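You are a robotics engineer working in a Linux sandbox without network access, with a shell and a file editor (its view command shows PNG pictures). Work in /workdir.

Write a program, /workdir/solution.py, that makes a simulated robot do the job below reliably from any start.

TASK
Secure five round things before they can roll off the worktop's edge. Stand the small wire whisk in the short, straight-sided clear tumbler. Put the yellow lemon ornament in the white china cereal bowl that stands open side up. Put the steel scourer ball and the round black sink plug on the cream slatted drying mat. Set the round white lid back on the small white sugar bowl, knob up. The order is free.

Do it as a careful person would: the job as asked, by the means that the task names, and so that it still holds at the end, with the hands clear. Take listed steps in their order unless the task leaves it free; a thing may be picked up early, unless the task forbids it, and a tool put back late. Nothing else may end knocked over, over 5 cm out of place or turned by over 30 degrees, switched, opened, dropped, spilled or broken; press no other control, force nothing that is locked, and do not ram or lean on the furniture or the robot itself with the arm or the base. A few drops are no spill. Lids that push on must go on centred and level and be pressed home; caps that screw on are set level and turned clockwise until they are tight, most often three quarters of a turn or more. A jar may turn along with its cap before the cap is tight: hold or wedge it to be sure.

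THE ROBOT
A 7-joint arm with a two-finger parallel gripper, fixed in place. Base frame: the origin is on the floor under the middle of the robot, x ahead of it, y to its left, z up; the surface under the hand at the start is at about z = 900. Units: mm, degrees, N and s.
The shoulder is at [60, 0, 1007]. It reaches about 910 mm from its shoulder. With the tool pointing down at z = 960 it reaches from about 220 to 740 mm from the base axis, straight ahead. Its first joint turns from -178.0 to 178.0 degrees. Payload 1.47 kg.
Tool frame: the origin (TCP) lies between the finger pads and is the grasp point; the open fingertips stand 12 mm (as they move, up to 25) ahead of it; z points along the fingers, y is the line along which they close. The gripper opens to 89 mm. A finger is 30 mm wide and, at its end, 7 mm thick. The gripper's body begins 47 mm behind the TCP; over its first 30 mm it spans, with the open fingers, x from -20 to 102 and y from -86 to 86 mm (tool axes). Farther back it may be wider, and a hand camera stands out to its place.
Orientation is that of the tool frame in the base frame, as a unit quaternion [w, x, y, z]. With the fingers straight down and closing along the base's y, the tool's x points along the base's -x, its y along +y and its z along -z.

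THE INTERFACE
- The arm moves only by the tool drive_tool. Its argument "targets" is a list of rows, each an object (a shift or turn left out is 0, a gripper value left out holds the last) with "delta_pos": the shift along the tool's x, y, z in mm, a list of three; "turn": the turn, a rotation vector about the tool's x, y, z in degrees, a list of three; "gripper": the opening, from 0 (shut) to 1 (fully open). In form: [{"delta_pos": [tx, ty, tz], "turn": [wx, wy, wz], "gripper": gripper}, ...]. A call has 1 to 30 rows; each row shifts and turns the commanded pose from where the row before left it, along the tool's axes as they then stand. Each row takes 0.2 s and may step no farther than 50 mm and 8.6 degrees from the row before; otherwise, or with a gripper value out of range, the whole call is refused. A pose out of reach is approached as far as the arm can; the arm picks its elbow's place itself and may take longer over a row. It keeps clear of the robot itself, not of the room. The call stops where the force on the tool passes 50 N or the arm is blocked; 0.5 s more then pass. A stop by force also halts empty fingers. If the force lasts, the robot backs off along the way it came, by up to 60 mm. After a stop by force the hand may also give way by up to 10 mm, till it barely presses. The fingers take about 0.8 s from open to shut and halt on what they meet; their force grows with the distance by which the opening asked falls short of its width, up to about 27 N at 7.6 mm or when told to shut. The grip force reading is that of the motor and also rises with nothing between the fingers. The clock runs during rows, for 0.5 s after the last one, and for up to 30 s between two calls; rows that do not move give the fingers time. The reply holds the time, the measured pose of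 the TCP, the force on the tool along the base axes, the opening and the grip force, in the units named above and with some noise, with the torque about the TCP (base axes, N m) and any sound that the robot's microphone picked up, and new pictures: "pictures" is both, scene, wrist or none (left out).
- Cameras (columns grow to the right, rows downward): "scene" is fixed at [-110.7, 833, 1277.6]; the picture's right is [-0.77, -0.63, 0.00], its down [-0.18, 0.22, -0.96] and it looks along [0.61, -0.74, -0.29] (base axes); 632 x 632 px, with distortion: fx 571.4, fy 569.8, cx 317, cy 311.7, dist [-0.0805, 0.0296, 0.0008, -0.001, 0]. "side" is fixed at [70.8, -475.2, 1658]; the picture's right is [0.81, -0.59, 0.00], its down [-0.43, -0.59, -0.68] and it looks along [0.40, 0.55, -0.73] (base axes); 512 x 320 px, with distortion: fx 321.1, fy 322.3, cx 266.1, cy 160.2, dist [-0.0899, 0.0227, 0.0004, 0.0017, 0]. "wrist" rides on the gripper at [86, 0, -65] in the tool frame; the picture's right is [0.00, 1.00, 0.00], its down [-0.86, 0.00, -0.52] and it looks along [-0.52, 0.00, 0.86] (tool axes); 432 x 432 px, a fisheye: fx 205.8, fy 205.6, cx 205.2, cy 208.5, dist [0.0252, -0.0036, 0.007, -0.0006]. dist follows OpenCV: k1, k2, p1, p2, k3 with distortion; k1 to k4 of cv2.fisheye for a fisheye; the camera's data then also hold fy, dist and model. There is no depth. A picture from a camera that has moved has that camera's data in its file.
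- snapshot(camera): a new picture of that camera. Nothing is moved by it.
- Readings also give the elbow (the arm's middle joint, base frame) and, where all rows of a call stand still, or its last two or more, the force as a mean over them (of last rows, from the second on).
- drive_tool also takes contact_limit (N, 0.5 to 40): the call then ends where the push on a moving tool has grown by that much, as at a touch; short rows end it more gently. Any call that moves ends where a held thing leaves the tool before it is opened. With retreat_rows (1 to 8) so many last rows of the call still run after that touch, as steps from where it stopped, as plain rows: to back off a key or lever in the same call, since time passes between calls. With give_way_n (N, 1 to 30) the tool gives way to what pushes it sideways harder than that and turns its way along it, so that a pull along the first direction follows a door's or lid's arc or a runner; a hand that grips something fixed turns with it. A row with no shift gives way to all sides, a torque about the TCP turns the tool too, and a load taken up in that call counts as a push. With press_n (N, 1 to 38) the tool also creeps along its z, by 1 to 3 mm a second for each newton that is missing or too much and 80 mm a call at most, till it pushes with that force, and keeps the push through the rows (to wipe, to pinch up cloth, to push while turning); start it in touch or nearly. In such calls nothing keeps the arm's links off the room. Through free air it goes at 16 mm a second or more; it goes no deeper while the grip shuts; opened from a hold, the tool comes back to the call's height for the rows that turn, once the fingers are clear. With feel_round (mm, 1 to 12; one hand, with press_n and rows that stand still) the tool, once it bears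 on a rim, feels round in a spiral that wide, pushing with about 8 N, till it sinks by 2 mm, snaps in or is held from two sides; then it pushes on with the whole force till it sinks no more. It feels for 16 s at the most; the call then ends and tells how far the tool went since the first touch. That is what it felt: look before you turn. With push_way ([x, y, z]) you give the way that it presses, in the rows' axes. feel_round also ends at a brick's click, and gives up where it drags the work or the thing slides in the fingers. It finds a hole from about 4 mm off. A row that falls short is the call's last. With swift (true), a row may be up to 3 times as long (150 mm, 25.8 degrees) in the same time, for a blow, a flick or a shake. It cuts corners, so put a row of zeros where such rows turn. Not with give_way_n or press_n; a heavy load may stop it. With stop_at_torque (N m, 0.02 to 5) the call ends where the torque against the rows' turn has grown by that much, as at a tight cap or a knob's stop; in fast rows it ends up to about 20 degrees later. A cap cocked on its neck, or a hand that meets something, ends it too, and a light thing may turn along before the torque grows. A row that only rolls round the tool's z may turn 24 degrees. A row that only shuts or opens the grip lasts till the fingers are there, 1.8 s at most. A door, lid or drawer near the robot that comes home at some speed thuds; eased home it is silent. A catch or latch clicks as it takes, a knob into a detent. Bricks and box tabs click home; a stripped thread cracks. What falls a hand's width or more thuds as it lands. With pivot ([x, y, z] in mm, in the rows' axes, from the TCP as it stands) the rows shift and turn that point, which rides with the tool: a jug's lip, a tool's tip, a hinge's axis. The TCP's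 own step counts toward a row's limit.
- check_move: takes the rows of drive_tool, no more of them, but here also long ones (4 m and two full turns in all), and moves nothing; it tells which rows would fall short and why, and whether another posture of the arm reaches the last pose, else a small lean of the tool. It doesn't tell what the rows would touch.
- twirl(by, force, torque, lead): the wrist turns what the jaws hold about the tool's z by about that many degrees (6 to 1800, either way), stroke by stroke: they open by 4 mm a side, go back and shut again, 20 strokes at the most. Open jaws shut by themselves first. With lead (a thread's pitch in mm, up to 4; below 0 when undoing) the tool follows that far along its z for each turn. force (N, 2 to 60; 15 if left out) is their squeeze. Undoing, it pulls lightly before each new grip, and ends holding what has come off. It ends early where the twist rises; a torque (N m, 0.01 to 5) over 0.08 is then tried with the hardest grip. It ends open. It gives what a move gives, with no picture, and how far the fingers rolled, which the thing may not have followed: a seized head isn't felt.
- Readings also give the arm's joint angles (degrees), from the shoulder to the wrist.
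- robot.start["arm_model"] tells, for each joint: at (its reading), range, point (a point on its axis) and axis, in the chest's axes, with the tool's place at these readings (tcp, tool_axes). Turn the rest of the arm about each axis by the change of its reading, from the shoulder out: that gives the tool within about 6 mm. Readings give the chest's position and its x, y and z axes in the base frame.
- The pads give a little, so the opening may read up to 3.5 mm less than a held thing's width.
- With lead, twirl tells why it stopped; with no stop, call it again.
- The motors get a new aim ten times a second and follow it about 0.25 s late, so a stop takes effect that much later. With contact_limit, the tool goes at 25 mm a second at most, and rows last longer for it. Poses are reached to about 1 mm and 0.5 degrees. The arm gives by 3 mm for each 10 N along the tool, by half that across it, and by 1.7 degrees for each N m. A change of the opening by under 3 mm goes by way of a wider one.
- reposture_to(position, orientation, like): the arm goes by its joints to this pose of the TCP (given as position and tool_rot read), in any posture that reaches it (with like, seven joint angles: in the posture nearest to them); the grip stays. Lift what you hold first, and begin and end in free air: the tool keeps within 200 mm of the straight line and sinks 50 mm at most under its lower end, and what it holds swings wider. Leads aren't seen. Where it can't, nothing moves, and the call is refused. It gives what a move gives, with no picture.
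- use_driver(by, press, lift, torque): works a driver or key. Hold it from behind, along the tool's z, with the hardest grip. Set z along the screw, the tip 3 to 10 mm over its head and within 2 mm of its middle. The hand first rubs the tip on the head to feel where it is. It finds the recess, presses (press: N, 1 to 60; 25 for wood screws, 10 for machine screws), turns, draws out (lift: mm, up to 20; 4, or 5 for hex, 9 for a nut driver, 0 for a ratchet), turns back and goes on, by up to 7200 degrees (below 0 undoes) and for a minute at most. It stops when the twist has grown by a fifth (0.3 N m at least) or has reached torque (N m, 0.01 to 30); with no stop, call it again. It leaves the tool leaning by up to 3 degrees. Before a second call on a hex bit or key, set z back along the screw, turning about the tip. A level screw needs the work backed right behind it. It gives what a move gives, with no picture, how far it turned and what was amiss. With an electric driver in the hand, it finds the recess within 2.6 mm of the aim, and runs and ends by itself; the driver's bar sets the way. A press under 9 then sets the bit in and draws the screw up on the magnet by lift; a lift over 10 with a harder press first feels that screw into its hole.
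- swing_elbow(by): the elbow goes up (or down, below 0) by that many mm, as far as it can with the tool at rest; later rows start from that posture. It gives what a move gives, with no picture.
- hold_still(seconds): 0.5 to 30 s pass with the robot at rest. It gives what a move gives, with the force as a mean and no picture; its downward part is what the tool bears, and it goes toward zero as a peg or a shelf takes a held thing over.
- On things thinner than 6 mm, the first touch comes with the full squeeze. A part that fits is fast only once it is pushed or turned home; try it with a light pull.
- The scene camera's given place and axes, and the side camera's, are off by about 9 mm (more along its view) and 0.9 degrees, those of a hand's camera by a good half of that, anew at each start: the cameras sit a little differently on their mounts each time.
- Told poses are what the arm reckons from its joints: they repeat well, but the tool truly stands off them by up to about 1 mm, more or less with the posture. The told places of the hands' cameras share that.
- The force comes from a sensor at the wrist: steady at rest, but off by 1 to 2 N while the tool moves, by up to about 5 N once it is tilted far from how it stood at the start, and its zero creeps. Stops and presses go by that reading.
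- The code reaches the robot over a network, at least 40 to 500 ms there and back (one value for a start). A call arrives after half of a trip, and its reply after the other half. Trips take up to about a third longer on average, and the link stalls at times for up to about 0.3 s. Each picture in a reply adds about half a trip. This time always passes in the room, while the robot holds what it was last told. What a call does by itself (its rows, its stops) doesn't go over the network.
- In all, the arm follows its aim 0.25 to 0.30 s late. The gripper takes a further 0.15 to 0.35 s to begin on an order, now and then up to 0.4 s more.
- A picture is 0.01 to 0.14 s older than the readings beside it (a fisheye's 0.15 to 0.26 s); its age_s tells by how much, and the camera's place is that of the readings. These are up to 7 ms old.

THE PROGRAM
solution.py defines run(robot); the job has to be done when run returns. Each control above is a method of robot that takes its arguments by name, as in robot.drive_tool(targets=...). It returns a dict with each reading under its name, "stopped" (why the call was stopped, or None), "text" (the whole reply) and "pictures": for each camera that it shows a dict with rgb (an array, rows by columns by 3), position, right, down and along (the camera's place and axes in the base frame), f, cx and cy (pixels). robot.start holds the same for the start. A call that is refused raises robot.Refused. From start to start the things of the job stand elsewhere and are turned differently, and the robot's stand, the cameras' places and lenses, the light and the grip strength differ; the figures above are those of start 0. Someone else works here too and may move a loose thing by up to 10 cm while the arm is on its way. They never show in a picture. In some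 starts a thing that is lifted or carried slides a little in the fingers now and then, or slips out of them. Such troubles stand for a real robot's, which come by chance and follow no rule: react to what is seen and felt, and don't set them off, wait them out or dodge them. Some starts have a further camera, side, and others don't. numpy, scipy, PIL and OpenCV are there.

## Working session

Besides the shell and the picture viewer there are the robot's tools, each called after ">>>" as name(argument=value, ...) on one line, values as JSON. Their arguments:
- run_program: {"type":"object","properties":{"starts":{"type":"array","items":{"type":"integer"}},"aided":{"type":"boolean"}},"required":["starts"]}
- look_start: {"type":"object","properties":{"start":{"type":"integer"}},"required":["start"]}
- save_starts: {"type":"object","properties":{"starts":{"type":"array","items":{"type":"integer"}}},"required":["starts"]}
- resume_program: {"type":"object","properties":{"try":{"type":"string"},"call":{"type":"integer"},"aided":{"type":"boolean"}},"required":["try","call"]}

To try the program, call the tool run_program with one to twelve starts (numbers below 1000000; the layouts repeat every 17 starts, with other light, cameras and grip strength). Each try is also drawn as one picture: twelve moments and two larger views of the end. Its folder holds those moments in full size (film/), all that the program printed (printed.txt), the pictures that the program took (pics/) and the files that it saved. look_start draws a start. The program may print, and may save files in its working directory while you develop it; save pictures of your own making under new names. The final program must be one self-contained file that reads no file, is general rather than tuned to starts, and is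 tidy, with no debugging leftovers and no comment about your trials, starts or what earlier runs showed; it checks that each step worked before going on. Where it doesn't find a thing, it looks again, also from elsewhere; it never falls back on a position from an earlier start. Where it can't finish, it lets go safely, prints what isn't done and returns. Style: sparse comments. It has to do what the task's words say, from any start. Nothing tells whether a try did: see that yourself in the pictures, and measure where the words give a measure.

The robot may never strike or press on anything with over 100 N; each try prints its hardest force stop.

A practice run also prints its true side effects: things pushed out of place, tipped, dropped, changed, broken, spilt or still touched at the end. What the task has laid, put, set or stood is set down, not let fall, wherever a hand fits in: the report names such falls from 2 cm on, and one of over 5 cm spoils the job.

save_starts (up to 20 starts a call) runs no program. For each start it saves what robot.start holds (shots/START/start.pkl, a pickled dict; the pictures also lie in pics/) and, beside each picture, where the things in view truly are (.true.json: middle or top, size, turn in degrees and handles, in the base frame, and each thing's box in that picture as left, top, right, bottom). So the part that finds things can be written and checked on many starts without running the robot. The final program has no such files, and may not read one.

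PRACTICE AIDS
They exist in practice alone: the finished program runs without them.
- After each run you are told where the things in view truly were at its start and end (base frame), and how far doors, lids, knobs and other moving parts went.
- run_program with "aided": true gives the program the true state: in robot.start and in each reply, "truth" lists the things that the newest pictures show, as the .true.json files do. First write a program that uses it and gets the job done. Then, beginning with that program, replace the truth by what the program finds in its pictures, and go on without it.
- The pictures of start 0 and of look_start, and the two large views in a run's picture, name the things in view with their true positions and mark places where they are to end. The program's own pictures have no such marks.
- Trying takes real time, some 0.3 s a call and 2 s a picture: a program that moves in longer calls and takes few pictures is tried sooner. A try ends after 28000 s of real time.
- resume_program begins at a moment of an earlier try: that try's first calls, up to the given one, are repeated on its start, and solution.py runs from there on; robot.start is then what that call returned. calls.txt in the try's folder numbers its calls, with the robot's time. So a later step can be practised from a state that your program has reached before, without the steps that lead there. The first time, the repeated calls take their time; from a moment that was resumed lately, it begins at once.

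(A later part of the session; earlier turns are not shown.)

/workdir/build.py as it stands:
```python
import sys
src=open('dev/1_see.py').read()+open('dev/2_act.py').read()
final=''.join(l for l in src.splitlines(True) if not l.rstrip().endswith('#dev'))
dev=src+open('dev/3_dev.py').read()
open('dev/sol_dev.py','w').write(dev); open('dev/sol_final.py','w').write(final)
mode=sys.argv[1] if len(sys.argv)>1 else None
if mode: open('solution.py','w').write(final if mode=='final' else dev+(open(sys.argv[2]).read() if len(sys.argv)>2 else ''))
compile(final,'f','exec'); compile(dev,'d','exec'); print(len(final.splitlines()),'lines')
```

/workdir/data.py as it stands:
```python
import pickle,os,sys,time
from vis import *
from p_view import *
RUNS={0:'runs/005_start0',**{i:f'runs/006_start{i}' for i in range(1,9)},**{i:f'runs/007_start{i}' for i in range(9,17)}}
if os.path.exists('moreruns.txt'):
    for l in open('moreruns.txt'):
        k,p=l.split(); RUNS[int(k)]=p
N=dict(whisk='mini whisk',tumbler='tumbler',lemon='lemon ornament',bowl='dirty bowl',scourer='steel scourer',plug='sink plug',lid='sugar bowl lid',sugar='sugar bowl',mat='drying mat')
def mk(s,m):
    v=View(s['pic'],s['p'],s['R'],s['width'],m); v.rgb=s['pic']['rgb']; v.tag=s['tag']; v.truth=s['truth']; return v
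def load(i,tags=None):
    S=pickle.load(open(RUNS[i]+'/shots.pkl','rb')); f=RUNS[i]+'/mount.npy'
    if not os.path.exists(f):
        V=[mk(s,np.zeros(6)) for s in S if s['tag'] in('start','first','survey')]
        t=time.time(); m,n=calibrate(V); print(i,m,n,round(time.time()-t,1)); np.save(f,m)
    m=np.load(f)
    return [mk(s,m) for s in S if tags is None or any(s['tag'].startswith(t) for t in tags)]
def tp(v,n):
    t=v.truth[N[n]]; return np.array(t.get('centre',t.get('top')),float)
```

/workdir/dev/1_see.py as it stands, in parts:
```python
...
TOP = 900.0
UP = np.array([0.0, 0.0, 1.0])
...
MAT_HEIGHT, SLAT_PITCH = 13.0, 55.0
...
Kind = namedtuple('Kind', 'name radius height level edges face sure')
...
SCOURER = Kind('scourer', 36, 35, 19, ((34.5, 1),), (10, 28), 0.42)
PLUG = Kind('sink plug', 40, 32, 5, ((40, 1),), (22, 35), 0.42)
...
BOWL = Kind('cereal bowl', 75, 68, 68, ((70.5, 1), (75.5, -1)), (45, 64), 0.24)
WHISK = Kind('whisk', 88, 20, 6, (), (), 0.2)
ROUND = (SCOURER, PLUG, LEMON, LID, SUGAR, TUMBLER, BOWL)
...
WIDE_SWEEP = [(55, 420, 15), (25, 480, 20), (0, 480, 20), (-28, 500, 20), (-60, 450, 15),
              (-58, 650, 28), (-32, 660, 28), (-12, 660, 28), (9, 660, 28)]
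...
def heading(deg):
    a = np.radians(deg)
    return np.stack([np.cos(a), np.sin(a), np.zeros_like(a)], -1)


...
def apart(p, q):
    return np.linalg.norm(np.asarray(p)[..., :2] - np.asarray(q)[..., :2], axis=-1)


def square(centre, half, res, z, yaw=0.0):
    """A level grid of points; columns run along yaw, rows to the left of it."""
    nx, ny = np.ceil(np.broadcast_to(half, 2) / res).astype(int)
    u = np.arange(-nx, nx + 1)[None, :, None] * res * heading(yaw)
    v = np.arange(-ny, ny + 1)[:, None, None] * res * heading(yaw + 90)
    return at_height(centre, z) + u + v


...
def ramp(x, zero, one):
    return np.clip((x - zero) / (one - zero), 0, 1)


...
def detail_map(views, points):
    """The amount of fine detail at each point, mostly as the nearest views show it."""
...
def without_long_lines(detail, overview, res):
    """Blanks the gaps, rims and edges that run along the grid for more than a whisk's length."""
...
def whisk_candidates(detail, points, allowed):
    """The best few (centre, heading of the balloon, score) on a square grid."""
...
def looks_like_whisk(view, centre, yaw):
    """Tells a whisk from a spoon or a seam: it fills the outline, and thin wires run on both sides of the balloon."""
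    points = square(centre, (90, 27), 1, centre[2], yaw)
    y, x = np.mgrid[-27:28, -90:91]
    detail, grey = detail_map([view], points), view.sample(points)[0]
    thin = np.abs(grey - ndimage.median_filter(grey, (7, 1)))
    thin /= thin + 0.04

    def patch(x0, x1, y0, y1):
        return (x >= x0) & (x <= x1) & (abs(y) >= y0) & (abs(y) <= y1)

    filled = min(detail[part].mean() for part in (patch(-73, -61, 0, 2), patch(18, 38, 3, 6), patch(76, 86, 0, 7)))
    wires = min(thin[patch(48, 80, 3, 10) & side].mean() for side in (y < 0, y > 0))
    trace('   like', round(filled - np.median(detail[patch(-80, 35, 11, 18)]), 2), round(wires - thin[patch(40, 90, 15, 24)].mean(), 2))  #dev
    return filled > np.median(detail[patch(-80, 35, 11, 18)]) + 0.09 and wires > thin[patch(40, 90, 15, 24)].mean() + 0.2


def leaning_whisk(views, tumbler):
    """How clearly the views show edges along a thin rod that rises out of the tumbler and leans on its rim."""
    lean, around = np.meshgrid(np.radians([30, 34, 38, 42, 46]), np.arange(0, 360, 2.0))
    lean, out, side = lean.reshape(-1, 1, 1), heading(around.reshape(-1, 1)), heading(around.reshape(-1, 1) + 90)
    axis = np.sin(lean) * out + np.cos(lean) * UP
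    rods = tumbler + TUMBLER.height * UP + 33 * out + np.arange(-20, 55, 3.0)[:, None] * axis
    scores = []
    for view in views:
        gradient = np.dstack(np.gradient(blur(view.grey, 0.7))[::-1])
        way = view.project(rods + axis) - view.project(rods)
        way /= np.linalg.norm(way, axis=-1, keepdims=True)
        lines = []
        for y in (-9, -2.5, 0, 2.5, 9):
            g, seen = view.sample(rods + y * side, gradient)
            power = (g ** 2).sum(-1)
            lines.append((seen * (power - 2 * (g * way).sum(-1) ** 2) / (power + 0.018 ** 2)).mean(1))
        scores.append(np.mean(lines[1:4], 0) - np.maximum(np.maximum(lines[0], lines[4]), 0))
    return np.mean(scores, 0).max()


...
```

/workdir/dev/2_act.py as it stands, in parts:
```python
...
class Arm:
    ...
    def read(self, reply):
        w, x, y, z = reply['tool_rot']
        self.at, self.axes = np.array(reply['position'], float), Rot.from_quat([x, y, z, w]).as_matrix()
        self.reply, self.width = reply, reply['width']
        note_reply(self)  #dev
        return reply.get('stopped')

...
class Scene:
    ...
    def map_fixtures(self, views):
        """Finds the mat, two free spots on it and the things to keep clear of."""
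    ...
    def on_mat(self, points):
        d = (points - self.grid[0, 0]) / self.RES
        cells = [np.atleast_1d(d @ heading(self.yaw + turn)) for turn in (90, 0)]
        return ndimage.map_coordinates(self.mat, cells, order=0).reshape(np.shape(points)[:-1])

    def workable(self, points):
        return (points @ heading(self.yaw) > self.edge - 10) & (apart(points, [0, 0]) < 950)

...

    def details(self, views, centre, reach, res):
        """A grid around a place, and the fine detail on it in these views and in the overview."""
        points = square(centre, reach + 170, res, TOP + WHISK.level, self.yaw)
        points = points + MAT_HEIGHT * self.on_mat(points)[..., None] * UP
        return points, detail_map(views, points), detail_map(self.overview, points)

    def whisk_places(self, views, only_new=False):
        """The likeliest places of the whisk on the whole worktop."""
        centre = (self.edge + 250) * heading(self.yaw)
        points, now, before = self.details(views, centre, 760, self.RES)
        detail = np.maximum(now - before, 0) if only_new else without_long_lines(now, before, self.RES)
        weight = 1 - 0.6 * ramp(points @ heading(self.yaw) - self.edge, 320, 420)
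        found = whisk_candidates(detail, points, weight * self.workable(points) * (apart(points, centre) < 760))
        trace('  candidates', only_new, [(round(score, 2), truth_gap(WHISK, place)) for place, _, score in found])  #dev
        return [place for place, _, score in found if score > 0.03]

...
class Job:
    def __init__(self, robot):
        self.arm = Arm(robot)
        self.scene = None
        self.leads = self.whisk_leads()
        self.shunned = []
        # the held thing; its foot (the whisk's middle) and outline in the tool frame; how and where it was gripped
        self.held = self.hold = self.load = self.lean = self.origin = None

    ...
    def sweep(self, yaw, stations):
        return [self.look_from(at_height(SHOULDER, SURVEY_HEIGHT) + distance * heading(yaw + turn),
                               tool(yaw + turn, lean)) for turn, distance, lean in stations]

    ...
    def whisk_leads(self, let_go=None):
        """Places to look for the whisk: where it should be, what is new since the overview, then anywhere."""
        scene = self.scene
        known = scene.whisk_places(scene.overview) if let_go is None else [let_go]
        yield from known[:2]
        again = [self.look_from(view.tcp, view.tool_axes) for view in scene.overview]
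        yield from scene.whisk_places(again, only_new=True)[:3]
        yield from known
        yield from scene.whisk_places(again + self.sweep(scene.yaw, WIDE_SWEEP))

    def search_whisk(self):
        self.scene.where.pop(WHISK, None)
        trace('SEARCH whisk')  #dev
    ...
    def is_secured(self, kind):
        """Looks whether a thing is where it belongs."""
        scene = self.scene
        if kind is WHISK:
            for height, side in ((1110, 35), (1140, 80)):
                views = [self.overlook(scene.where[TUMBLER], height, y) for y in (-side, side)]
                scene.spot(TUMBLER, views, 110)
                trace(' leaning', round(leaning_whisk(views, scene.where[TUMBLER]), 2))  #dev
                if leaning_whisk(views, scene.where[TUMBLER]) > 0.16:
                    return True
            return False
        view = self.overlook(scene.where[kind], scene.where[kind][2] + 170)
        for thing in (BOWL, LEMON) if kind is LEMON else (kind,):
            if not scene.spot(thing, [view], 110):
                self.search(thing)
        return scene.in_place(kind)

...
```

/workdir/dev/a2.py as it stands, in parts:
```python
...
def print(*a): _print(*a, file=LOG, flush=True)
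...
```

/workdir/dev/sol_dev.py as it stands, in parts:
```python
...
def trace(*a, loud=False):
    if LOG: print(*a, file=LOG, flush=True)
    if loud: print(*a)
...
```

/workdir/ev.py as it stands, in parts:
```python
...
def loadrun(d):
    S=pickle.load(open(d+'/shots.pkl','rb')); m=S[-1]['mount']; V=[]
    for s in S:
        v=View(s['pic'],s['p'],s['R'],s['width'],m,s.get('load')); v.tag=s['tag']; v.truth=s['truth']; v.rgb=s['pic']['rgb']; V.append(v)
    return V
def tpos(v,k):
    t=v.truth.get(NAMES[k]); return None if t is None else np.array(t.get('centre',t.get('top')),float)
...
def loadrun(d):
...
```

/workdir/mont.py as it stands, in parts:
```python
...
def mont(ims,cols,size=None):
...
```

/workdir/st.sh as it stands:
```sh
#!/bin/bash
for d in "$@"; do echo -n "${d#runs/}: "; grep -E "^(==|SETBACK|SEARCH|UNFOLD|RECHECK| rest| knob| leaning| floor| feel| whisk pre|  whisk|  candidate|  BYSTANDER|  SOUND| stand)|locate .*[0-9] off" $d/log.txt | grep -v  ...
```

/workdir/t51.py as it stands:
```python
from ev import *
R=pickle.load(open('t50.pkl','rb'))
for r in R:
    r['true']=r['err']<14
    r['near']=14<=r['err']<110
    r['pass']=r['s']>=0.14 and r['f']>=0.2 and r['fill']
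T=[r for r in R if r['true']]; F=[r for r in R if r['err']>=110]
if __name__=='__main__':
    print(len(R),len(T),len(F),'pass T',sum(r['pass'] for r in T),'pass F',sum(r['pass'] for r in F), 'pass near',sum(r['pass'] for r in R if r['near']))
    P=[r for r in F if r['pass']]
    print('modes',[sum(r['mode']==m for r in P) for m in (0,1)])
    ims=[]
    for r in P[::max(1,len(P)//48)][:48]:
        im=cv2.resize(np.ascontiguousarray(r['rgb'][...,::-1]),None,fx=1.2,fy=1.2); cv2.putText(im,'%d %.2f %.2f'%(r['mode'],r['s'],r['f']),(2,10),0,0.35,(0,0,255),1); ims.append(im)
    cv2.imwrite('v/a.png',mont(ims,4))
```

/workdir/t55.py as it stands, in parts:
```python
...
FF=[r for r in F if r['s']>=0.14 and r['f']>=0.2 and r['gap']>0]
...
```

```bash
cd /workdir && python - <<'E'
p='dev/2_act.py'; s=open(p).read()
s=s.replace("        self.leads = self.whisk_leads()\n","        self.close_views = []\n        self.leads = self.whisk_leads()\n")
s=s.replace("""scene.where[kind][2] + 170)
""","""scene.where[kind][2] + 170)
        self.close_views.append(view)
""")
s=s.replace("scene.whisk_places(scene.overview)","scene.whisk_places(scene.overview + self.close_views)")
old=s[s.index("    def details(self"):s.index("    def whisk_places")]
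new='''    def details(self, views, centre, reach, res):
        """A grid around a place, and the fine detail on it in these views (less the scourer's) and in the overview."""
        points = square(centre, reach + 170, res, TOP + WHISK.level, self.yaw)
        points = points + MAT_HEIGHT * self.on_mat(points)[..., None] * UP
        now = detail_map(views, points)
        for kind in {SCOURER, PLUG} & set(self.where):
            now[apart(points, self.where[kind]) < kind.radius + 4] = np.median(now[now > 0])
        return points, now, detail_map(self.overview, points)

'''
s=s.replace(old,new)
open(p,'w').write(s)
E
python build.py dev; cat > t58.py <<'E'
from ev import *
from multiprocessing import Pool
cv2.setNumThreads(1)
def work(d):
    V=loadrun(d); ov=[v for v in V if 'survey' in v.tag]
    n=min(i for i,v in enumerate(V) if 'whisk' in v.tag)
    later=[v for v in V[:n] if 'is_secured' in v.tag]
    sc=Scene(ov); sc.map_fixtures(ov); c=tpos(V[n],WHISK)
    for k in (SCOURER,PLUG): sc.where[k]=tpos(V[n],k)
    centre=(sc.edge+250)*heading(sc.yaw); out=[]
    for views in (ov+later,ov+[v for v in V[:n] if 'survey' not in v.tag and v.load is None]):
        points,now,before=sc.details(views,centre,760,2.0)
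        w=(1-0.6*ramp(points@heading(sc.yaw)-sc.edge,320,420))*sc.workable(points)*(apart(points,centre)<760)
        f=whisk_candidates(without_long_lines(now,before,2.0),points,w)
        out.append([(round(s,2),int(apart(p,c))) for p,_,s in f[:3]])
    return d[5:],*out
if __name__=='__main__':
    ds=sorted(glob.glob('runs/016*'))+['runs/015_start58','runs/015_start56','runs/009_start22','runs/009_start21']
    with Pool(2) as p:
        for r in p.imap(work,ds): print(*r,flush=True)
E
OMP_NUM_THREADS=1 timeout 578 python t58.py
```

```text
1279 lines
016_start60 [(0.25, 7), (0.12, 424), (0.11, 437)] [(0.23, 1), (0.12, 424), (0.11, 437)]
016_start61 [(0.24, 0), (0.12, 439), (0.08, 220)] [(0.25, 0), (0.12, 439), (0.11, 342)]
016_start62 [(0.17, 2), (0.14, 428), (0.11, 336)] [(0.15, 2), (0.14, 428), (0.11, 336)]
016_start63 [(0.12, 1), (0.1, 184), (0.09, 257)] [(0.11, 184), (0.09, 6), (0.09, 257)]
016_start64 [(0.21, 13), (0.13, 333), (0.13, 232)] [(0.21, 1), (0.13, 333), (0.13, 232)]
016_start65 [(0.23, 10), (0.14, 428), (0.1, 568)] [(0.23, 14), (0.14, 428), (0.12, 259)]
016_start66 [(0.23, 3), (0.12, 913), (0.12, 430)] [(0.21, 3), (0.12, 913), (0.12, 430)]
016_start67 [(0.26, 2), (0.11, 160), (0.1, 366)] [(0.24, 3), (0.1, 160), (0.1, 366)]
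016_start68 [(0.22, 11), (0.11, 409), (0.08, 374)] [(0.26, 1), (0.11, 409), (0.09, 118)]
016_start69 [(0.21, 15), (0.14, 554), (0.08, 351)] [(0.21, 17), (0.14, 554), (0.09, 355)]
016_start70 [(0.16, 2), (0.1, 263), (0.09, 514)] [(0.18, 14), (0.1, 263), (0.09, 514)]
016_start71 [(0.15, 211), (0.1, 286), (0.09, 447)] [(0.16, 211), (0.11, 229), (0.11, 792)]
015_start58 [(0.16, 421), (0.16, 10), (0.11, 918)] [(0.15, 421), (0.14, 5), (0.11, 380)]
015_start56 [(0.23, 11), (0.16, 256), (0.1, 403)] [(0.28, 3), (0.16, 256), (0.1, 403)]
009_start22 [(0.19, 13), (0.1, 403), (0.08, 898)] [(0.24, 7), (0.1, 403), (0.08, 898)]
009_start21 [(0.1, 398), (0.1, 1), (0.07, 513)] [(0.15, 4), (0.11, 398), (0.07, 513)]
```

```bash
cd /workdir && python - <<'E'
p='dev/2_act.py'; s=open(p).read()
s=s.replace('''"""A grid around a place, and the fine detail on it in these views (less the scourer's) and in the overview."""''','''"""A grid around a place, and the fine detail on it in these views and in the overview."""''')
s=s.replace("""        yield from scene.whisk_places(again + self.sweep(scene.yaw, WIDE_SWEEP))
""","""        yield from scene.whisk_places(again + self.sweep(scene.yaw, WIDE_SWEEP))
        strip = (scene.edge + 130) * heading(scene.yaw) + np.arange(-510, 511, 170)[:, None] * heading(scene.yaw + 90)
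        yield from strip + TOP * UP
""")
open(p,'w').write(s)
E
python build.py dev
```

```text
1281 lines
```

>>> run_program(starts=[63,71,58,62,72,73], aided=true)

```text
start 63: the program ran to its end; ended at 329 s after 150 calls; force stops 0; side effects: none; picture: runs/022_start63/film.png
truly, at the start (base frame, mm): mini whisk middle [297.0, 449.0, 908.0], turned -42.0 degrees; tumbler middle [489.0, 381.0, 946.0], turned -156.0 degrees; lemon ornament middle [384.0, 227.0, 923.0], turned 144.0 degrees; dirty bowl top [721.0, 405.0, 908.0], turned 53.0 degrees; steel scourer middle [580.0, 193.0, 917.0], turned -27.0 degrees; drying mat top [276.0, 629.0, 914.0], turned -45.0 degrees; sink plug middle [671.0, 99.0, 916.0], turned 35.0 degrees; sugar bowl lid middle [472.0, 88.0, 918.0], turned -172.0 degrees; sugar bowl middle [723.0, -24.0, 932.0], turned -27.0 degrees
truly, at the end (base frame, mm): mini whisk middle [474.0, 401.0, 982.0], turned -142.0 degrees; tumbler middle [489.0, 381.0, 946.0], turned -156.0 degrees; lemon ornament middle [723.0, 404.0, 931.0], turned 140.0 degrees; dirty bowl top [721.0, 405.0, 908.0], turned 53.0 degrees; steel scourer middle [287.0, 553.0, 931.0]; drying mat top [276.0, 629.0, 914.0], turned -45.0 degrees; sink plug middle [205.0, 516.0, 928.0], turned 70.0 degrees; sugar bowl lid middle [722.0, -24.0, 976.0], turned 173.0 degrees; sugar bowl middle [723.0, -24.0, 932.0], turned -27.0 degrees; chopping board middle [425.0, 659.0, 977.0], turned -45.0 degrees; tulip glass middle [193.0, 661.0, 980.0], turned -45.0 degrees; bowl middle [390.0, 693.0, 949.0], turned -45.0 degrees; bottle cap middle [604.0, 570.0, 1096.0], turned -45.0 degrees; stone drying mat middle [263.0, 651.0, 908.0],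 turned -45.0 degrees; mat slat middle [224.0, 612.0, 908.0], turned to 0.0 degrees (shut 0.0, open 178.0); mat slat middle [302.0, 690.0, 908.0], turned to -0.0 degrees (shut 0.0, open 178.0)
truly, parts that move: mat slat turns from 0 (shut) to 178 (open) degrees: 1.6 at the start, 1.6 to 1.6 on the way, 1.6 at the end; mat slat turns from 0 (shut) to 178 (open) degrees: 1.6 at the start, 1.6 to 1.6 on the way, 1.6 at the end; mat slat turns from 0 (shut) to 178 (open) degrees: 0.1 at the start, 0 to 0.1 on the way, 0 at the end; mat slat turns from 0 (shut) to 178 (open) degrees: -0.1 at the start, -0.1 to -0 on the way, -0 at the end; pull spout slides from 0 (shut) to 5 (open) mm: -0 at the start, -0 to -0 on the way, -0 at the end; cutlery drawer slides from 0 (shut) to 420 (open) mm: 0 at the start, 0 to 0 on the way, 0 at the end; spray bottle trigger turns from 0 (shut) to 20 (open) degrees: -0 at the start, -0 to -0 on the way, -0 at the end; mat slat turns from 0 (shut) to 178 (open) degrees: 0 at the start, 0 to 0 on the way, 0 at the end

start 71: the program ran to its end; ended at 332 s after 149 calls; force stops 0; side effects: none; picture: runs/022_start71/film.png
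truly, at the start (base frame, mm): mini whisk middle [484.0, -191.0, 908.0], turned -132.0 degrees; tumbler middle [506.0, -435.0, 946.0], turned -36.0 degrees; lemon ornament middle [380.0, -264.0, 923.0], turned -172.0 degrees; dirty bowl top [400.0, -598.0, 908.0], turned 47.0 degrees; steel scourer middle [203.0, -315.0, 917.0], turned -168.0 degrees; drying mat top [665.0, -170.0, 914.0], turned -135.0 degrees; sink plug middle [295.0, -394.0, 916.0], turned -114.0 degrees; sugar bowl lid middle [206.0, -508.0, 918.0], turned 3.0 degrees; sugar bowl middle [49.0, -653.0, 932.0], turned -29.0 degrees; cereal bowl middle [400.0, -598.0, 934.0], turned 47.0 degrees
truly, at the end (base frame, mm): mini whisk middle [530.0, -428.0, 982.0], turned 105.0 degrees; tumbler middle [506.0, -435.0, 946.0], turned -36.0 degrees; lemon ornament middle [400.0, -599.0, 931.0], turned 167.0 degrees; dirty bowl top [400.0, -598.0, 908.0], turned 47.0 degrees; steel scourer middle [600.0, -175.0, 931.0]; drying mat top [665.0, -170.0, 914.0], turned -135.0 degrees; sink plug middle [529.0, -124.0, 928.0], turned -85.0 degrees; sugar bowl lid middle [49.0, -653.0, 976.0], turned -15.0 degrees; sugar bowl middle [49.0, -653.0, 932.0], turned -28.0 degrees; chopping board middle [695.0, -320.0, 977.0], turned -135.0 degrees; bottle cap middle [605.0, -498.0, 1096.0], turned -135.0 degrees; bowl middle [728.0, -284.0, 949.0], turned -135.0 degrees; tulip glass middle [697.0, -87.0, 980.0], turned -135.0 degrees; mat slat middle [725.0, -196.0, 908.0], turned to -0.0 degrees (shut 0.0, open 178.0); stone drying mat middle [686.0, -157.0, 908.0], turned -135.0 degrees; mat slat middle [764.0, -235.0, 908.0], turned to -0.0 degrees (shut 0.0, open 178.0)
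truly, parts that move: mat slat turns from 0 (shut) to 178 (open) degrees: 1.6 at the start, 1.6 to 1.6 on the way, 1.6 at the end; mat slat turns from 0 (shut) to 178 (open) degrees: 1.6 at the start, 1.6 to 1.6 on the way, 1.6 at the end; mat slat turns from 0 (shut) to 178 (open) degrees: 0.1 at the start, 0 to 0.1 on the way, 0 at the end; mat slat turns from 0 (shut) to 178 (open) degrees: -0.1 at the start, -0.1 to -0 on the way, -0 at the end; pull spout slides from 0 (shut) to 5 (open) mm: -0 at the start, -0 to -0 on the way, -0 at the end; spray bottle trigger turns from 0 (shut) to 20 (open) degrees: -0 at the start, -0 to -0 on the way, -0 at the end; mat slat turns from 0 (shut) to 178 (open) degrees: -0.1 at the start, -0.1 to -0 on the way, -0 at the end; start button slides from 0 (shut) to 2 (open) mm: -0 at the start, -0 to -0 on the way, -0 at the end

start 58: the program ran to its end; ended at 363 s after 151 calls; force stops 0; side effects: none; picture: runs/022_start58/film.png
truly, at the start (base frame, mm): mini whisk middle [477.0, 207.0, 908.0], turned -87.0 degrees; tumbler middle [508.0, -100.0, 946.0], turned -139.0 degrees; lemon ornament middle [421.0, 91.0, 923.0], turned -38.0 degrees; dirty bowl top [698.0, -98.0, 908.0], turned -176.0 degrees; steel scourer middle [361.0, -43.0, 917.0], turned -2.0 degrees; drying mat top [590.0, 350.0, 914.0], turned -90.0 degrees; sink plug middle [354.0, -227.0, 916.0], turned -144.0 degrees; sugar bowl lid middle [409.0, -383.0, 918.0], turned -72.0 degrees; sugar bowl middle [546.0, -215.0, 932.0], turned -91.0 degrees
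truly, at the end (base frame, mm): mini whisk middle [496.0, -78.0, 982.0], turned -148.0 degrees; tumbler middle [508.0, -100.0, 946.0], turned -139.0 degrees; lemon ornament middle [701.0, -99.0, 931.0], turned -57.0 degrees; dirty bowl top [698.0, -98.0, 908.0], turned -176.0 degrees; steel scourer middle [551.0, 286.0, 931.0]; drying mat top [590.0, 350.0, 914.0], turned -90.0 degrees; sink plug middle [464.0, 315.0, 928.0], turned -97.0 degrees; sugar bowl lid middle [546.0, -214.0, 976.0], turned -43.0 degrees; sugar bowl middle [546.0, -215.0, 932.0], turned -91.0 degrees; bottle cap middle [780.0, 76.0, 1096.0], turned -90.0 degrees; chopping board middle [717.0, 265.0, 977.0], turned -90.0 degrees; bowl middle [716.0, 314.0, 949.0], turned -90.0 degrees; drink bottle middle [780.0, 76.0, 1002.0], turned -90.0 degrees; tulip glass middle [554.0, 431.0, 980.0], turned -90.0 degrees; mat slat middle [651.0, 374.0, 908.0], turned to -0.0 degrees (shut 0.0, open 178.0); stone drying mat middle [596.0, 374.0, 908.0], turned -90.0 degrees
truly, parts that move: mat slat turns from 0 (shut) to 178 (open) degrees: 1.6 at the start, 1.6 to 1.6 on the way, 1.6 at the end; mat slat turns from 0 (shut) to 178 (open) degrees: 1.6 at the start, 1.6 to 1.6 on the way, 1.6 at the end; mat slat turns from 0 (shut) to 178 (open) degrees: 0.1 at the start, 0 to 0.1 on the way, 0 at the end; mat slat turns from 0 (shut) to 178 (open) degrees: -0.1 at the start, -0.1 to -0 on the way, -0 at the end; pull spout slides from 0 (shut) to 5 (open) mm: -0 at the start, -0 to -0 on the way, -0 at the end; spray bottle trigger turns from 0 (shut) to 20 (open) degrees: -0 at the start, -0 to -0 on the way, -0 at the end; mat slat turns from 0 (shut) to 178 (open) degrees: -0.1 at the start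, -0.1 to -0 on the way, -0 at the end; mat slat turns from 0 (shut) to 178 (open) degrees: -0.1 at the start, -0.1 to 1.6 on the way, -0 at the end

start 62: the program ran to its end; ended at 340 s after 147 calls; force stops 0; side effects: none; picture: runs/022_start62/film.png
truly, at the start (base frame, mm): mini whisk middle [261.0, 484.0, 908.0], turned -42.0 degrees; tumbler middle [477.0, 513.0, 946.0], turned -163.0 degrees; lemon ornament middle [322.0, 246.0, 923.0], turned -114.0 degrees; dirty bowl top [621.0, 405.0, 908.0], turned -104.0 degrees; steel scourer middle [456.0, 315.0, 917.0], turned 81.0 degrees; drying mat top [240.0, 665.0, 914.0], turned -45.0 degrees; sink plug middle [427.0, 106.0, 916.0], turned 177.0 degrees; sugar bowl lid middle [655.0, 14.0, 918.0], turned 129.0 degrees; sugar bowl middle [603.0, 176.0, 932.0], turned -154.0 degrees
truly, at the end (base frame, mm): mini whisk middle [475.0, 538.0, 982.0], turned -176.0 degrees; tumbler middle [477.0, 513.0, 946.0], turned -163.0 degrees; lemon ornament middle [622.0, 405.0, 931.0], turned -122.0 degrees; dirty bowl top [621.0, 405.0, 908.0], turned -104.0 degrees; steel scourer middle [243.0, 590.0, 931.0]; drying mat top [240.0, 665.0, 914.0], turned -45.0 degrees; sink plug middle [167.0, 555.0, 928.0], turned -166.0 degrees; sugar bowl lid middle [603.0, 176.0, 976.0], turned 146.0 degrees; sugar bowl middle [603.0, 176.0, 932.0], turned -154.0 degrees; chopping board middle [390.0, 695.0, 977.0], turned -45.0 degrees; bottle cap middle [568.0, 606.0, 1096.0], turned -45.0 degrees; bowl middle [355.0, 729.0, 949.0], turned -45.0 degrees; tulip glass middle [157.0, 697.0, 980.0], turned -45.0 degrees; stone drying mat middle [228.0, 686.0, 908.0], turned -45.0 degrees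; mat slat middle [189.0, 648.0, 908.0], turned to 0.0 degrees (shut 0.0, open 178.0); drink bottle middle [568.0, 606.0, 1002.0], turned -45.0 degrees
truly, parts that move: mat slat turns from 0 (shut) to 178 (open) degrees: 1.6 at the start, 1.6 to 1.6 on the way, 1.6 at the end; mat slat turns from 0 (shut) to 178 (open) degrees: 1.6 at the start, 1.6 to 1.6 on the way, 1.6 at the end; mat slat turns from 0 (shut) to 178 (open) degrees: 0.1 at the start, 0 to 0.1 on the way, 0 at the end; mat slat turns from 0 (shut) to 178 (open) degrees: -0.1 at the start, -0.1 to -0 on the way, -0 at the end; pull spout slides from 0 (shut) to 5 (open) mm: -0 at the start, -0 to -0 on the way, -0 at the end; mat slat turns from 0 (shut) to 178 (open) degrees: 1.6 at the start, -0 to 1.6 on the way, 0 at the end; spray bottle trigger turns from 0 (shut) to 20 (open) degrees: -0 at the start, -0 to -0 on the way, -0 at the end; mat slat turns from 0 (shut) to 178 (open) degrees: -0 at the start, -0 to -0 on the way, -0 at the end

start 72: the program ran to its end; ended at 353 s after 150 calls; force stops 0; side effects: none; picture: runs/022_start72/film.png
truly, at the start (base frame, mm): mini whisk middle [261.0, 555.0, 908.0], turned -42.0 degrees; tumbler middle [457.0, 592.0, 946.0], turned -142.0 degrees; lemon ornament middle [306.0, 417.0, 923.0], turned 135.0 degrees; dirty bowl top [668.0, 472.0, 908.0], turned -173.0 degrees; steel scourer middle [363.0, 297.0, 917.0], turned -36.0 degrees; drying mat top [240.0, 735.0, 914.0], turned -45.0 degrees; sink plug middle [523.0, 137.0, 916.0], turned -24.0 degrees; sugar bowl lid middle [736.0, 62.0, 918.0], turned 133.0 degrees; sugar bowl middle [519.0, 341.0, 932.0], turned 124.0 degrees
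truly, at the end (base frame, mm): mini whisk middle [457.0, 617.0, 982.0], turned -180.0 degrees; tumbler middle [457.0, 592.0, 946.0], turned -142.0 degrees; lemon ornament middle [671.0, 470.0, 931.0], turned 112.0 degrees; dirty bowl top [668.0, 471.0, 908.0], turned -173.0 degrees; steel scourer middle [251.0, 665.0, 931.0]; drying mat top [240.0, 735.0, 914.0], turned -45.0 degrees; sink plug middle [170.0, 625.0, 928.0], turned 9.0 degrees; sugar bowl lid middle [520.0, 341.0, 976.0], turned 165.0 degrees; sugar bowl middle [519.0, 341.0, 932.0], turned 124.0 degrees; bottle cap middle [568.0, 676.0, 1096.0], turned -45.0 degrees; chopping board middle [390.0, 765.0, 977.0], turned -45.0 degrees; tulip glass middle [157.0, 767.0, 980.0], turned -45.0 degrees; bowl middle [355.0, 799.0, 949.0], turned -45.0 degrees; drink bottle middle [568.0, 676.0, 1002.0], turned -45.0 degrees; mat slat middle [189.0, 718.0, 908.0], turned to 0.0 degrees (shut 0.0, open 178.0); mat slat middle [150.0, 679.0, 907.0], turned to 1.6 degrees (shut 0.0, open 178.0)
truly, parts that move: mat slat turns from 0 (shut) to 178 (open) degrees: 1.6 at the start, 1.6 to 1.6 on the way, 1.6 at the end; mat slat turns from 0 (shut) to 178 (open) degrees: 1.6 at the start, 1.6 to 1.6 on the way, 1.6 at the end; mat slat turns from 0 (shut) to 178 (open) degrees: 0.1 at the start, 0 to 0.1 on the way, 0 at the end; pull spout slides from 0 (shut) to 5 (open) mm: -0 at the start, -0 to -0 on the way, -0 at the end; start button slides from 0 (shut) to 2 (open) mm: -0 at the start, -0 to -0 on the way, -0 at the end; mat slat turns from 0 (shut) to 178 (open) degrees: 1.6 at the start, -0 to 1.6 on the way, 0 at the end; power button slides from 0 (shut) to 2 (open) mm: -0 at the start, -0 to -0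 on the way, -0 at the end; mat slat turns from 0 (shut) to 178 (open) degrees: -0.1 at the start, -0.1 to -0 on the way, -0 at the end

start 73: the program ran to its end; ended at 314 s after 150 calls; force stops 0; side effects: none; picture: runs/022_start73/film.png
truly, at the start (base frame, mm): mini whisk middle [477.0, 307.0, 908.0], turned -87.0 degrees; tumbler middle [587.0, 184.0, 946.0], turned -76.0 degrees; lemon ornament middle [450.0, 157.0, 923.0], turned -27.0 degrees; dirty bowl top [770.0, -37.0, 908.0], turned 78.0 degrees; steel scourer middle [493.0, -27.0, 917.0], turned 169.0 degrees; drying mat top [590.0, 450.0, 914.0], turned -90.0 degrees; sink plug middle [388.0, -115.0, 916.0], turned 79.0 degrees; sugar bowl lid middle [378.0, -323.0, 918.0], turned 8.0 degrees; sugar bowl middle [507.0, -157.0, 932.0], turned -170.0 degrees
truly, at the end (base frame, mm): mini whisk middle [580.0, 208.0, 982.0], turned -161.0 degrees; tumbler middle [587.0, 184.0, 946.0], turned -76.0 degrees; lemon ornament middle [771.0, -36.0, 931.0], turned -51.0 degrees; dirty bowl top [770.0, -37.0, 908.0], turned 78.0 degrees; steel scourer middle [470.0, 425.0, 930.0]; drying mat top [590.0, 450.0, 914.0], turned -90.0 degrees; sink plug middle [550.0, 395.0, 929.0], turned -178.0 degrees; sugar bowl lid middle [508.0, -158.0, 976.0], turned 34.0 degrees; sugar bowl middle [507.0, -157.0, 932.0], turned -170.0 degrees; bottle cap middle [780.0, 176.0, 1096.0], turned -90.0 degrees; drink bottle middle [780.0, 176.0, 1002.0], turned -90.0 degrees; chopping board middle [717.0, 365.0, 977.0], turned -90.0 degrees; bowl middle [716.0, 414.0, 949.0], turned -90.0 degrees; pull spout middle [930.0, -20.0, 1119.0], slid to -0.0 (shut 0.0, open 5.0); cereal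 bowl middle [770.0, -37.0, 934.0], turned 78.0 degrees; mat slat middle [651.0, 474.0, 908.0], turned to -0.0 degrees (shut 0.0, open 178.0)
truly, parts that move: mat slat turns from 0 (shut) to 178 (open) degrees: 1.6 at the start, 1.6 to 1.6 on the way, 1.6 at the end; mat slat turns from 0 (shut) to 178 (open) degrees: 1.6 at the start, 1.6 to 1.6 on the way, 1.6 at the end; mat slat turns from 0 (shut) to 178 (open) degrees: 0.1 at the start, 0 to 0.1 on the way, 0 at the end; pull spout slides from 0 (shut) to 5 (open) mm: -0 at the start, -0 to -0 on the way, -0 at the end; spray bottle trigger turns from 0 (shut) to 20 (open) degrees: -0 at the start, -0 to -0 on the way, -0 at the end; mat slat turns from 0 (shut) to 178 (open) degrees: -0.1 at the start, -0.1 to 0 on the way, -0 at the end; mat slat turns from 0 (shut) to 178 (open) degrees: -0.1 at the start, -0.1 to -0 on the way, -0 at the end
```

```bash
cd /workdir && N=60 ./st.sh runs/022*; grep -hE "shed|like| grip 50 " runs/022*/log.txt | tr '\n' '|' | cut -c1-1800; echo; for d in runs/022*; do awk '/== scourer/{f=1} /== sink/{f=0} f&&/^ go/{for(i=1;i<=NF;i++) if($i=="w") printf "%s/%s ",$(i+1),$(i+2)}' $d/log.txt | tr ' ' '\n' | grep "^5" | tr '\n' ' '; echo; done
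```

```text
022_start58: =scourer|r 0.3|=plug|r -0.7|=lemon|r -0.4|=lid|r -0.0|knob True 0.5|=whisk|SEARCH whisk|c False [(0.22, 'off [-7. -1.]'), (0.14, 'off [  1. 433.]'), (0.12, 'o|w 0.31 0.4|w 0.33 0.4|pre 35 0.35|floor 1.5|stand roll -47|r 1.4|leaning 0.54|
022_start62: =scourer|r -0.5|=plug|r -0.6|=lemon|r 0.5|=lid|r -0.1|knob True 1.0|=whisk|SEARCH whisk|c False [(0.18, 'off [-2.2 -1.8]'), (0.11, 'off [-355.8  238.7]'), (0.|w 0.3 0.36|w 0.29 0.37|pre 25 0.34|floor 2.2|stand roll -136|r 3.3|leaning 0.45|
022_start63: =scourer|r 0.3|=plug|r -0.2|=lemon|r -0.1|=lid|r 0.4|knob True 0.9|=whisk|SEARCH whisk|c False [(0.11, 'off [-1.4 -3.5]'), (0.1, 'off [-53.8 255.3]'), (0.08,|w 0.23 0.26|w 0.22 0.24|pre 35 0.21|floor 1.6|stand roll -92|r 1.4|leaning 0.6|
022_start71: =scourer|r 0.3|=plug|r -0.6|=lemon|r 1.2|=lid|r 0.7|knob True 1.4|=whisk|SEARCH whisk|c False [(0.24, 'off [-8.8  7.2]'), (0.11, 'off [-551.9 -711.3]'), (0.|w 0.32 0.42|w 0.35 0.42|pre 35 0.37|floor 2.1|stand roll -122|r 4.4|leaning 0.49|
022_start72: =scourer|r 0.9|=plug|r -0.5|=lemon|r -0.1|=lid|r 0.0|knob True 0.7|=whisk|SEARCH whisk|c False [(0.23, 'off [-6.4 -9.1]'), (0.1, 'off [ 649.8 -557.8]'), (0.1|w 0.37 0.46|w 0.36 0.46|pre 25 0.43|floor 1.3|stand roll -151|r 1.6|leaning 0.48|
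022_start73: =scourer|r -0.4|=plug|r 0.6|=lemon|r 0.3|=lid|r 0.0|knob True 0.2|=whisk|SEARCH whisk|c False [(0.25, 'off [-7. -1.]'), (0.15, 'off [-109.  421.]'), (0.11, |w 0.33 0.4|w 0.3 0.39|pre 35 0.33|floor 1.3|stand roll -92|r 2.7|leaning 0.63|
 grip 50 52.5 5.7 | shed [ 1.7 -3.1  0. ]| grip 50 49.9 0.0 | grip 50 50.5 0.1 |   like 0.47 0.43|   like 0.45 0.48| grip 50 52.2 5.6 | shed [-0.3 -1.3  0. ]| grip 50 50.0 0.0 | grip 50 49.6 0.0 |   like 0.39 0.45|   like 0.46 0.41| grip 50 52.0 6.2 | shed [ 0.7 -0.   0. ]| grip 50 49.9 0.0 | grip 50 49.9 0.1 |   like 0.26 0.33|   like 0.24 0.36| grip 50 52.4 7.0 | shed [0.8 0.6 0. ]| grip 50 50.0 0.0 | grip 50 49.6 0.0 |   like 0.5 0.49|   like 0.49 0.5| grip 50 53.3 7.1 | shed [ 0.3 -0.4  0. ]| grip 50 50.0 0.1 | grip 50 50.0 0.0 |   like 0.54 0.49|   like 0.57 0.5| grip 50 51.8 6.2 | shed [1.3 0.9 0. ]| grip 50 49.9 0.1 | grip 50 49.6 0.0 |   like 0.47 0.45|   like 0.45 0.51|

52.5/5.4 51.9/5.3 51.9/5.7 51.9/5.5 51.9/5.1 52.5/5.1 
52.2/5.4 52.2/5.4 52.2/5.1 52.2/4.9 52.2/6.1 
52.0/5.4 52.0/5.6 52.0/5.7 52.0/5.5 52.0/6.0 52.0/5.6 
52.4/6.6 52.4/6.2 52.4/6.4 52.4/6.1 52.4/6.9 52.4/7.2 
52.9/6.9 52.9/5.8 52.9/6.1 52.9/5.8 52.9/6.0 52.9/6.6 
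51.8/5.3 51.8/5.9 51.8/5.3 51.8/5.9 51.8/5.3 51.8/6.3 
```

```bash
cd /workdir && cat > t59.py <<'E'
from t55 import *
def q(r):
    g=r['grey']; e=np.abs(g-ndimage.median_filter(g,(7,1))); e=e/(e+0.04)
    def patch(x0,x1,y0,y1): return [e[(x>=x0)&(x<=x1)&(s*y>=y0)&(s*y<=y1)].mean() for s in (-1,1)]
    return min(patch(48,80,3,10))-np.mean(patch(40,90,15,24))
for r in R: r['q']=q(r)
TT=[r for r in T if r['width']>60 and 'whisk' in r['tag']]; FF=[r for r in F if r['gap']>0]
print(len(TT),len(FF))
for s,f,qq in ((.14,.2,.2),(.11,.17,.2),(.1,.15,.2),(.1,.15,.24),(.1,.17,.22)):
    ok=lambda r: r['s']>s and r['f']>f and r['fill'] and r['q']>qq
    print(s,f,qq,sum(map(ok,TT)),sum(map(ok,FF)),'near',sum(ok(r) for r in R if r['near'] and r['width']>60))
P=[r for r in FF if r['s']>.11 and r['f']>.17 and r['fill'] and r['q']>.2]+[r for r in R if r['near'] and r['width']>60 and r['s']>.11 and r['f']>.17 and r['fill'] and r['q']>.2]
ims=[]
for r in P[:32]:
    im=cv2.resize(np.ascontiguousarray(r['rgb'][...,::-1]),None,fx=1.3,fy=1.3,interpolation=cv2.INTER_CUBIC); cv2.putText(im,'%s %.2f %.2f q%.2f e%d'%(r['d'][5:].replace('start',''),r['s'],r['f'],r['q'],r['err']),(2,10),0,0.35,(0,0,255),1); ims.append(im)
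cv2.imwrite('v/a.png',mont(ims,4))
E
python t59.py
```

```text
324 982
0.14 0.2 0.2 258 5 near 1
0.11 0.17 0.2 293 17 near 1
0.1 0.15 0.2 299 19 near 2
0.1 0.15 0.24 289 12 near 1
0.1 0.17 0.22 296 13 near 2
```

View /workdir/v/a.png

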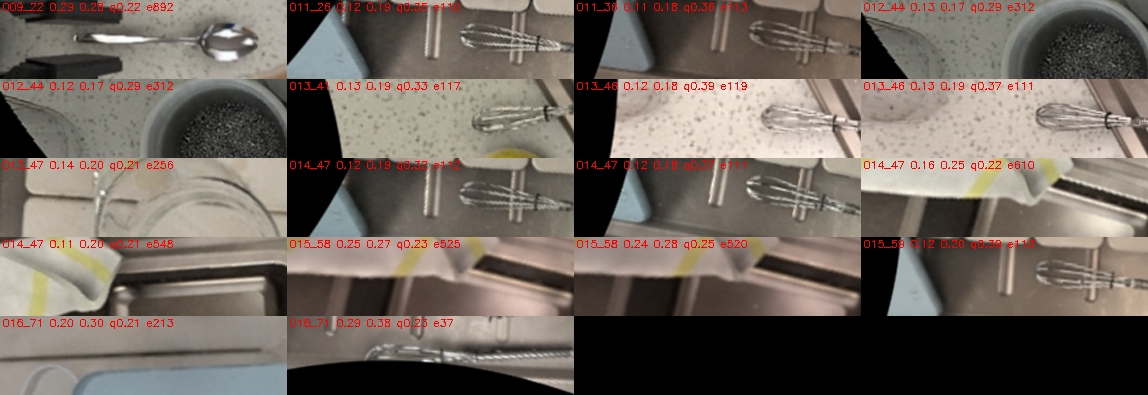

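```bash
cd /workdir && python - <<'E'
p='dev/1_see.py'; s=open(p).read()
s=s.replace("WHISK = Kind('whisk', 88, 20, 6, (), (), 0.2)","WHISK = Kind('whisk', 88, 20, 6, (), (), 0.17)")
old=s[s.index("    filled = min(detail[part]"):s.index("def leaning_whisk")]
new='''    filled = min(detail[part].mean() for part in (patch(-73, -61, 0, 2), patch(18, 38, 3, 6), patch(76, 86, 0, 7)))
    wires = min(thin[patch(48, 80, 3, 10) & side].mean() for side in (y < 0, y > 0))
    filled -= np.median(detail[patch(-80, 35, 11, 18)])
    wires -= thin[patch(40, 90, 15, 24)].mean()
    trace('   like', round(filled, 2), round(wires, 2))  #dev
    return filled > 0.09 and wires > 0.22


'''
s=s.replace(old,new); open(p,'w').write(s)
E
python build.py dev dev/tail_whisk.py; cat dev/tail_whisk.py; cat dev/tail_drop.py
```

```text
1283 lines

DROP = {WHISK}
_init = Job.__init__
def _new(job, robot):
    _init(job, robot)
    rng = np.random.default_rng(int(abs(robot.start['pictures']['wrist']['rgb'].astype(int).sum())))
    todo = set(DROP); real = robot.drive_tool
    class R:
        def __getattr__(s, n): return getattr(robot, n)
        def drive_tool(s, targets, **k):
            d = sum(np.linalg.norm((job.arm.R @ t.get('delta_pos', [0, 0, 0]))[:2]) for t in targets)
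            if job.held in todo and d > 60 and 'contact_limit' not in k:
                todo.discard(job.held); n = int(rng.integers(1, len(targets) * 3 // 4 + 1)); rows = [dict(t) for t in targets[:n + 2]]
                rows[n - 1]['gripper'] = min(1, (job.arm.width + (35 if job.held is SCOURER else 16)) / OPEN)
                real(targets=rows, **k); real(targets=[{}] * 3)
                r = real(targets=[{'gripper': GRIPS[job.held].squeeze / OPEN}], pictures='wrist'); note_reply(type('A', (), {'reply': r}))
                trace('DROPPED', job.held.name, n, len(targets), r['position'], TRUTH.get(NAMES[job.held]))
                r['stopped'] = 'dropped'
                return r
            return real(targets=targets, **k)
    job.arm.robot = R()
Job.__init__ = _new

def _only(job):
    job.survey()
    return {k: w for k, w in {WHISK: job.secure(WHISK)}.items() if w}
Job.run = _only

DROP = {SCOURER, PLUG, LEMON, LID, WHISK}
_init = Job.__init__
def _new(job, robot):
    _init(job, robot)
    rng = np.random.default_rng(int(abs(robot.start['pictures']['wrist']['rgb'].astype(int).sum())))
    todo = set(DROP); real = robot.drive_tool
    class R:
        def __getattr__(s, n): return getattr(robot, n)
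        def drive_tool(s, targets, **k):
            d = sum(np.linalg.norm((job.arm.R @ t.get('delta_pos', [0, 0, 0]))[:2]) for t in targets)
            if job.held in todo and d > 60 and 'contact_limit' not in k:
                todo.discard(job.held); n = int(rng.integers(1, len(targets) + 1)); rows = [dict(t) for t in targets[:n + 2]]
                rows[n - 1]['gripper'] = min(1, (job.arm.width + (35 if job.held is SCOURER else 16)) / OPEN)
                real(targets=rows, **k); real(targets=[{}] * 3)
                r = real(targets=[{'gripper': GRIPS[job.held].squeeze / OPEN}], pictures='wrist'); note_reply(type('A', (), {'reply': r}))
                trace('DROPPED', job.held.name, n, len(targets), r['position'], TRUTH.get(NAMES[job.held]))
                r['stopped'] = 'dropped'
                return r
            return real(targets=targets, **k)
    job.arm.robot = R()
Job.__init__ = _new
```

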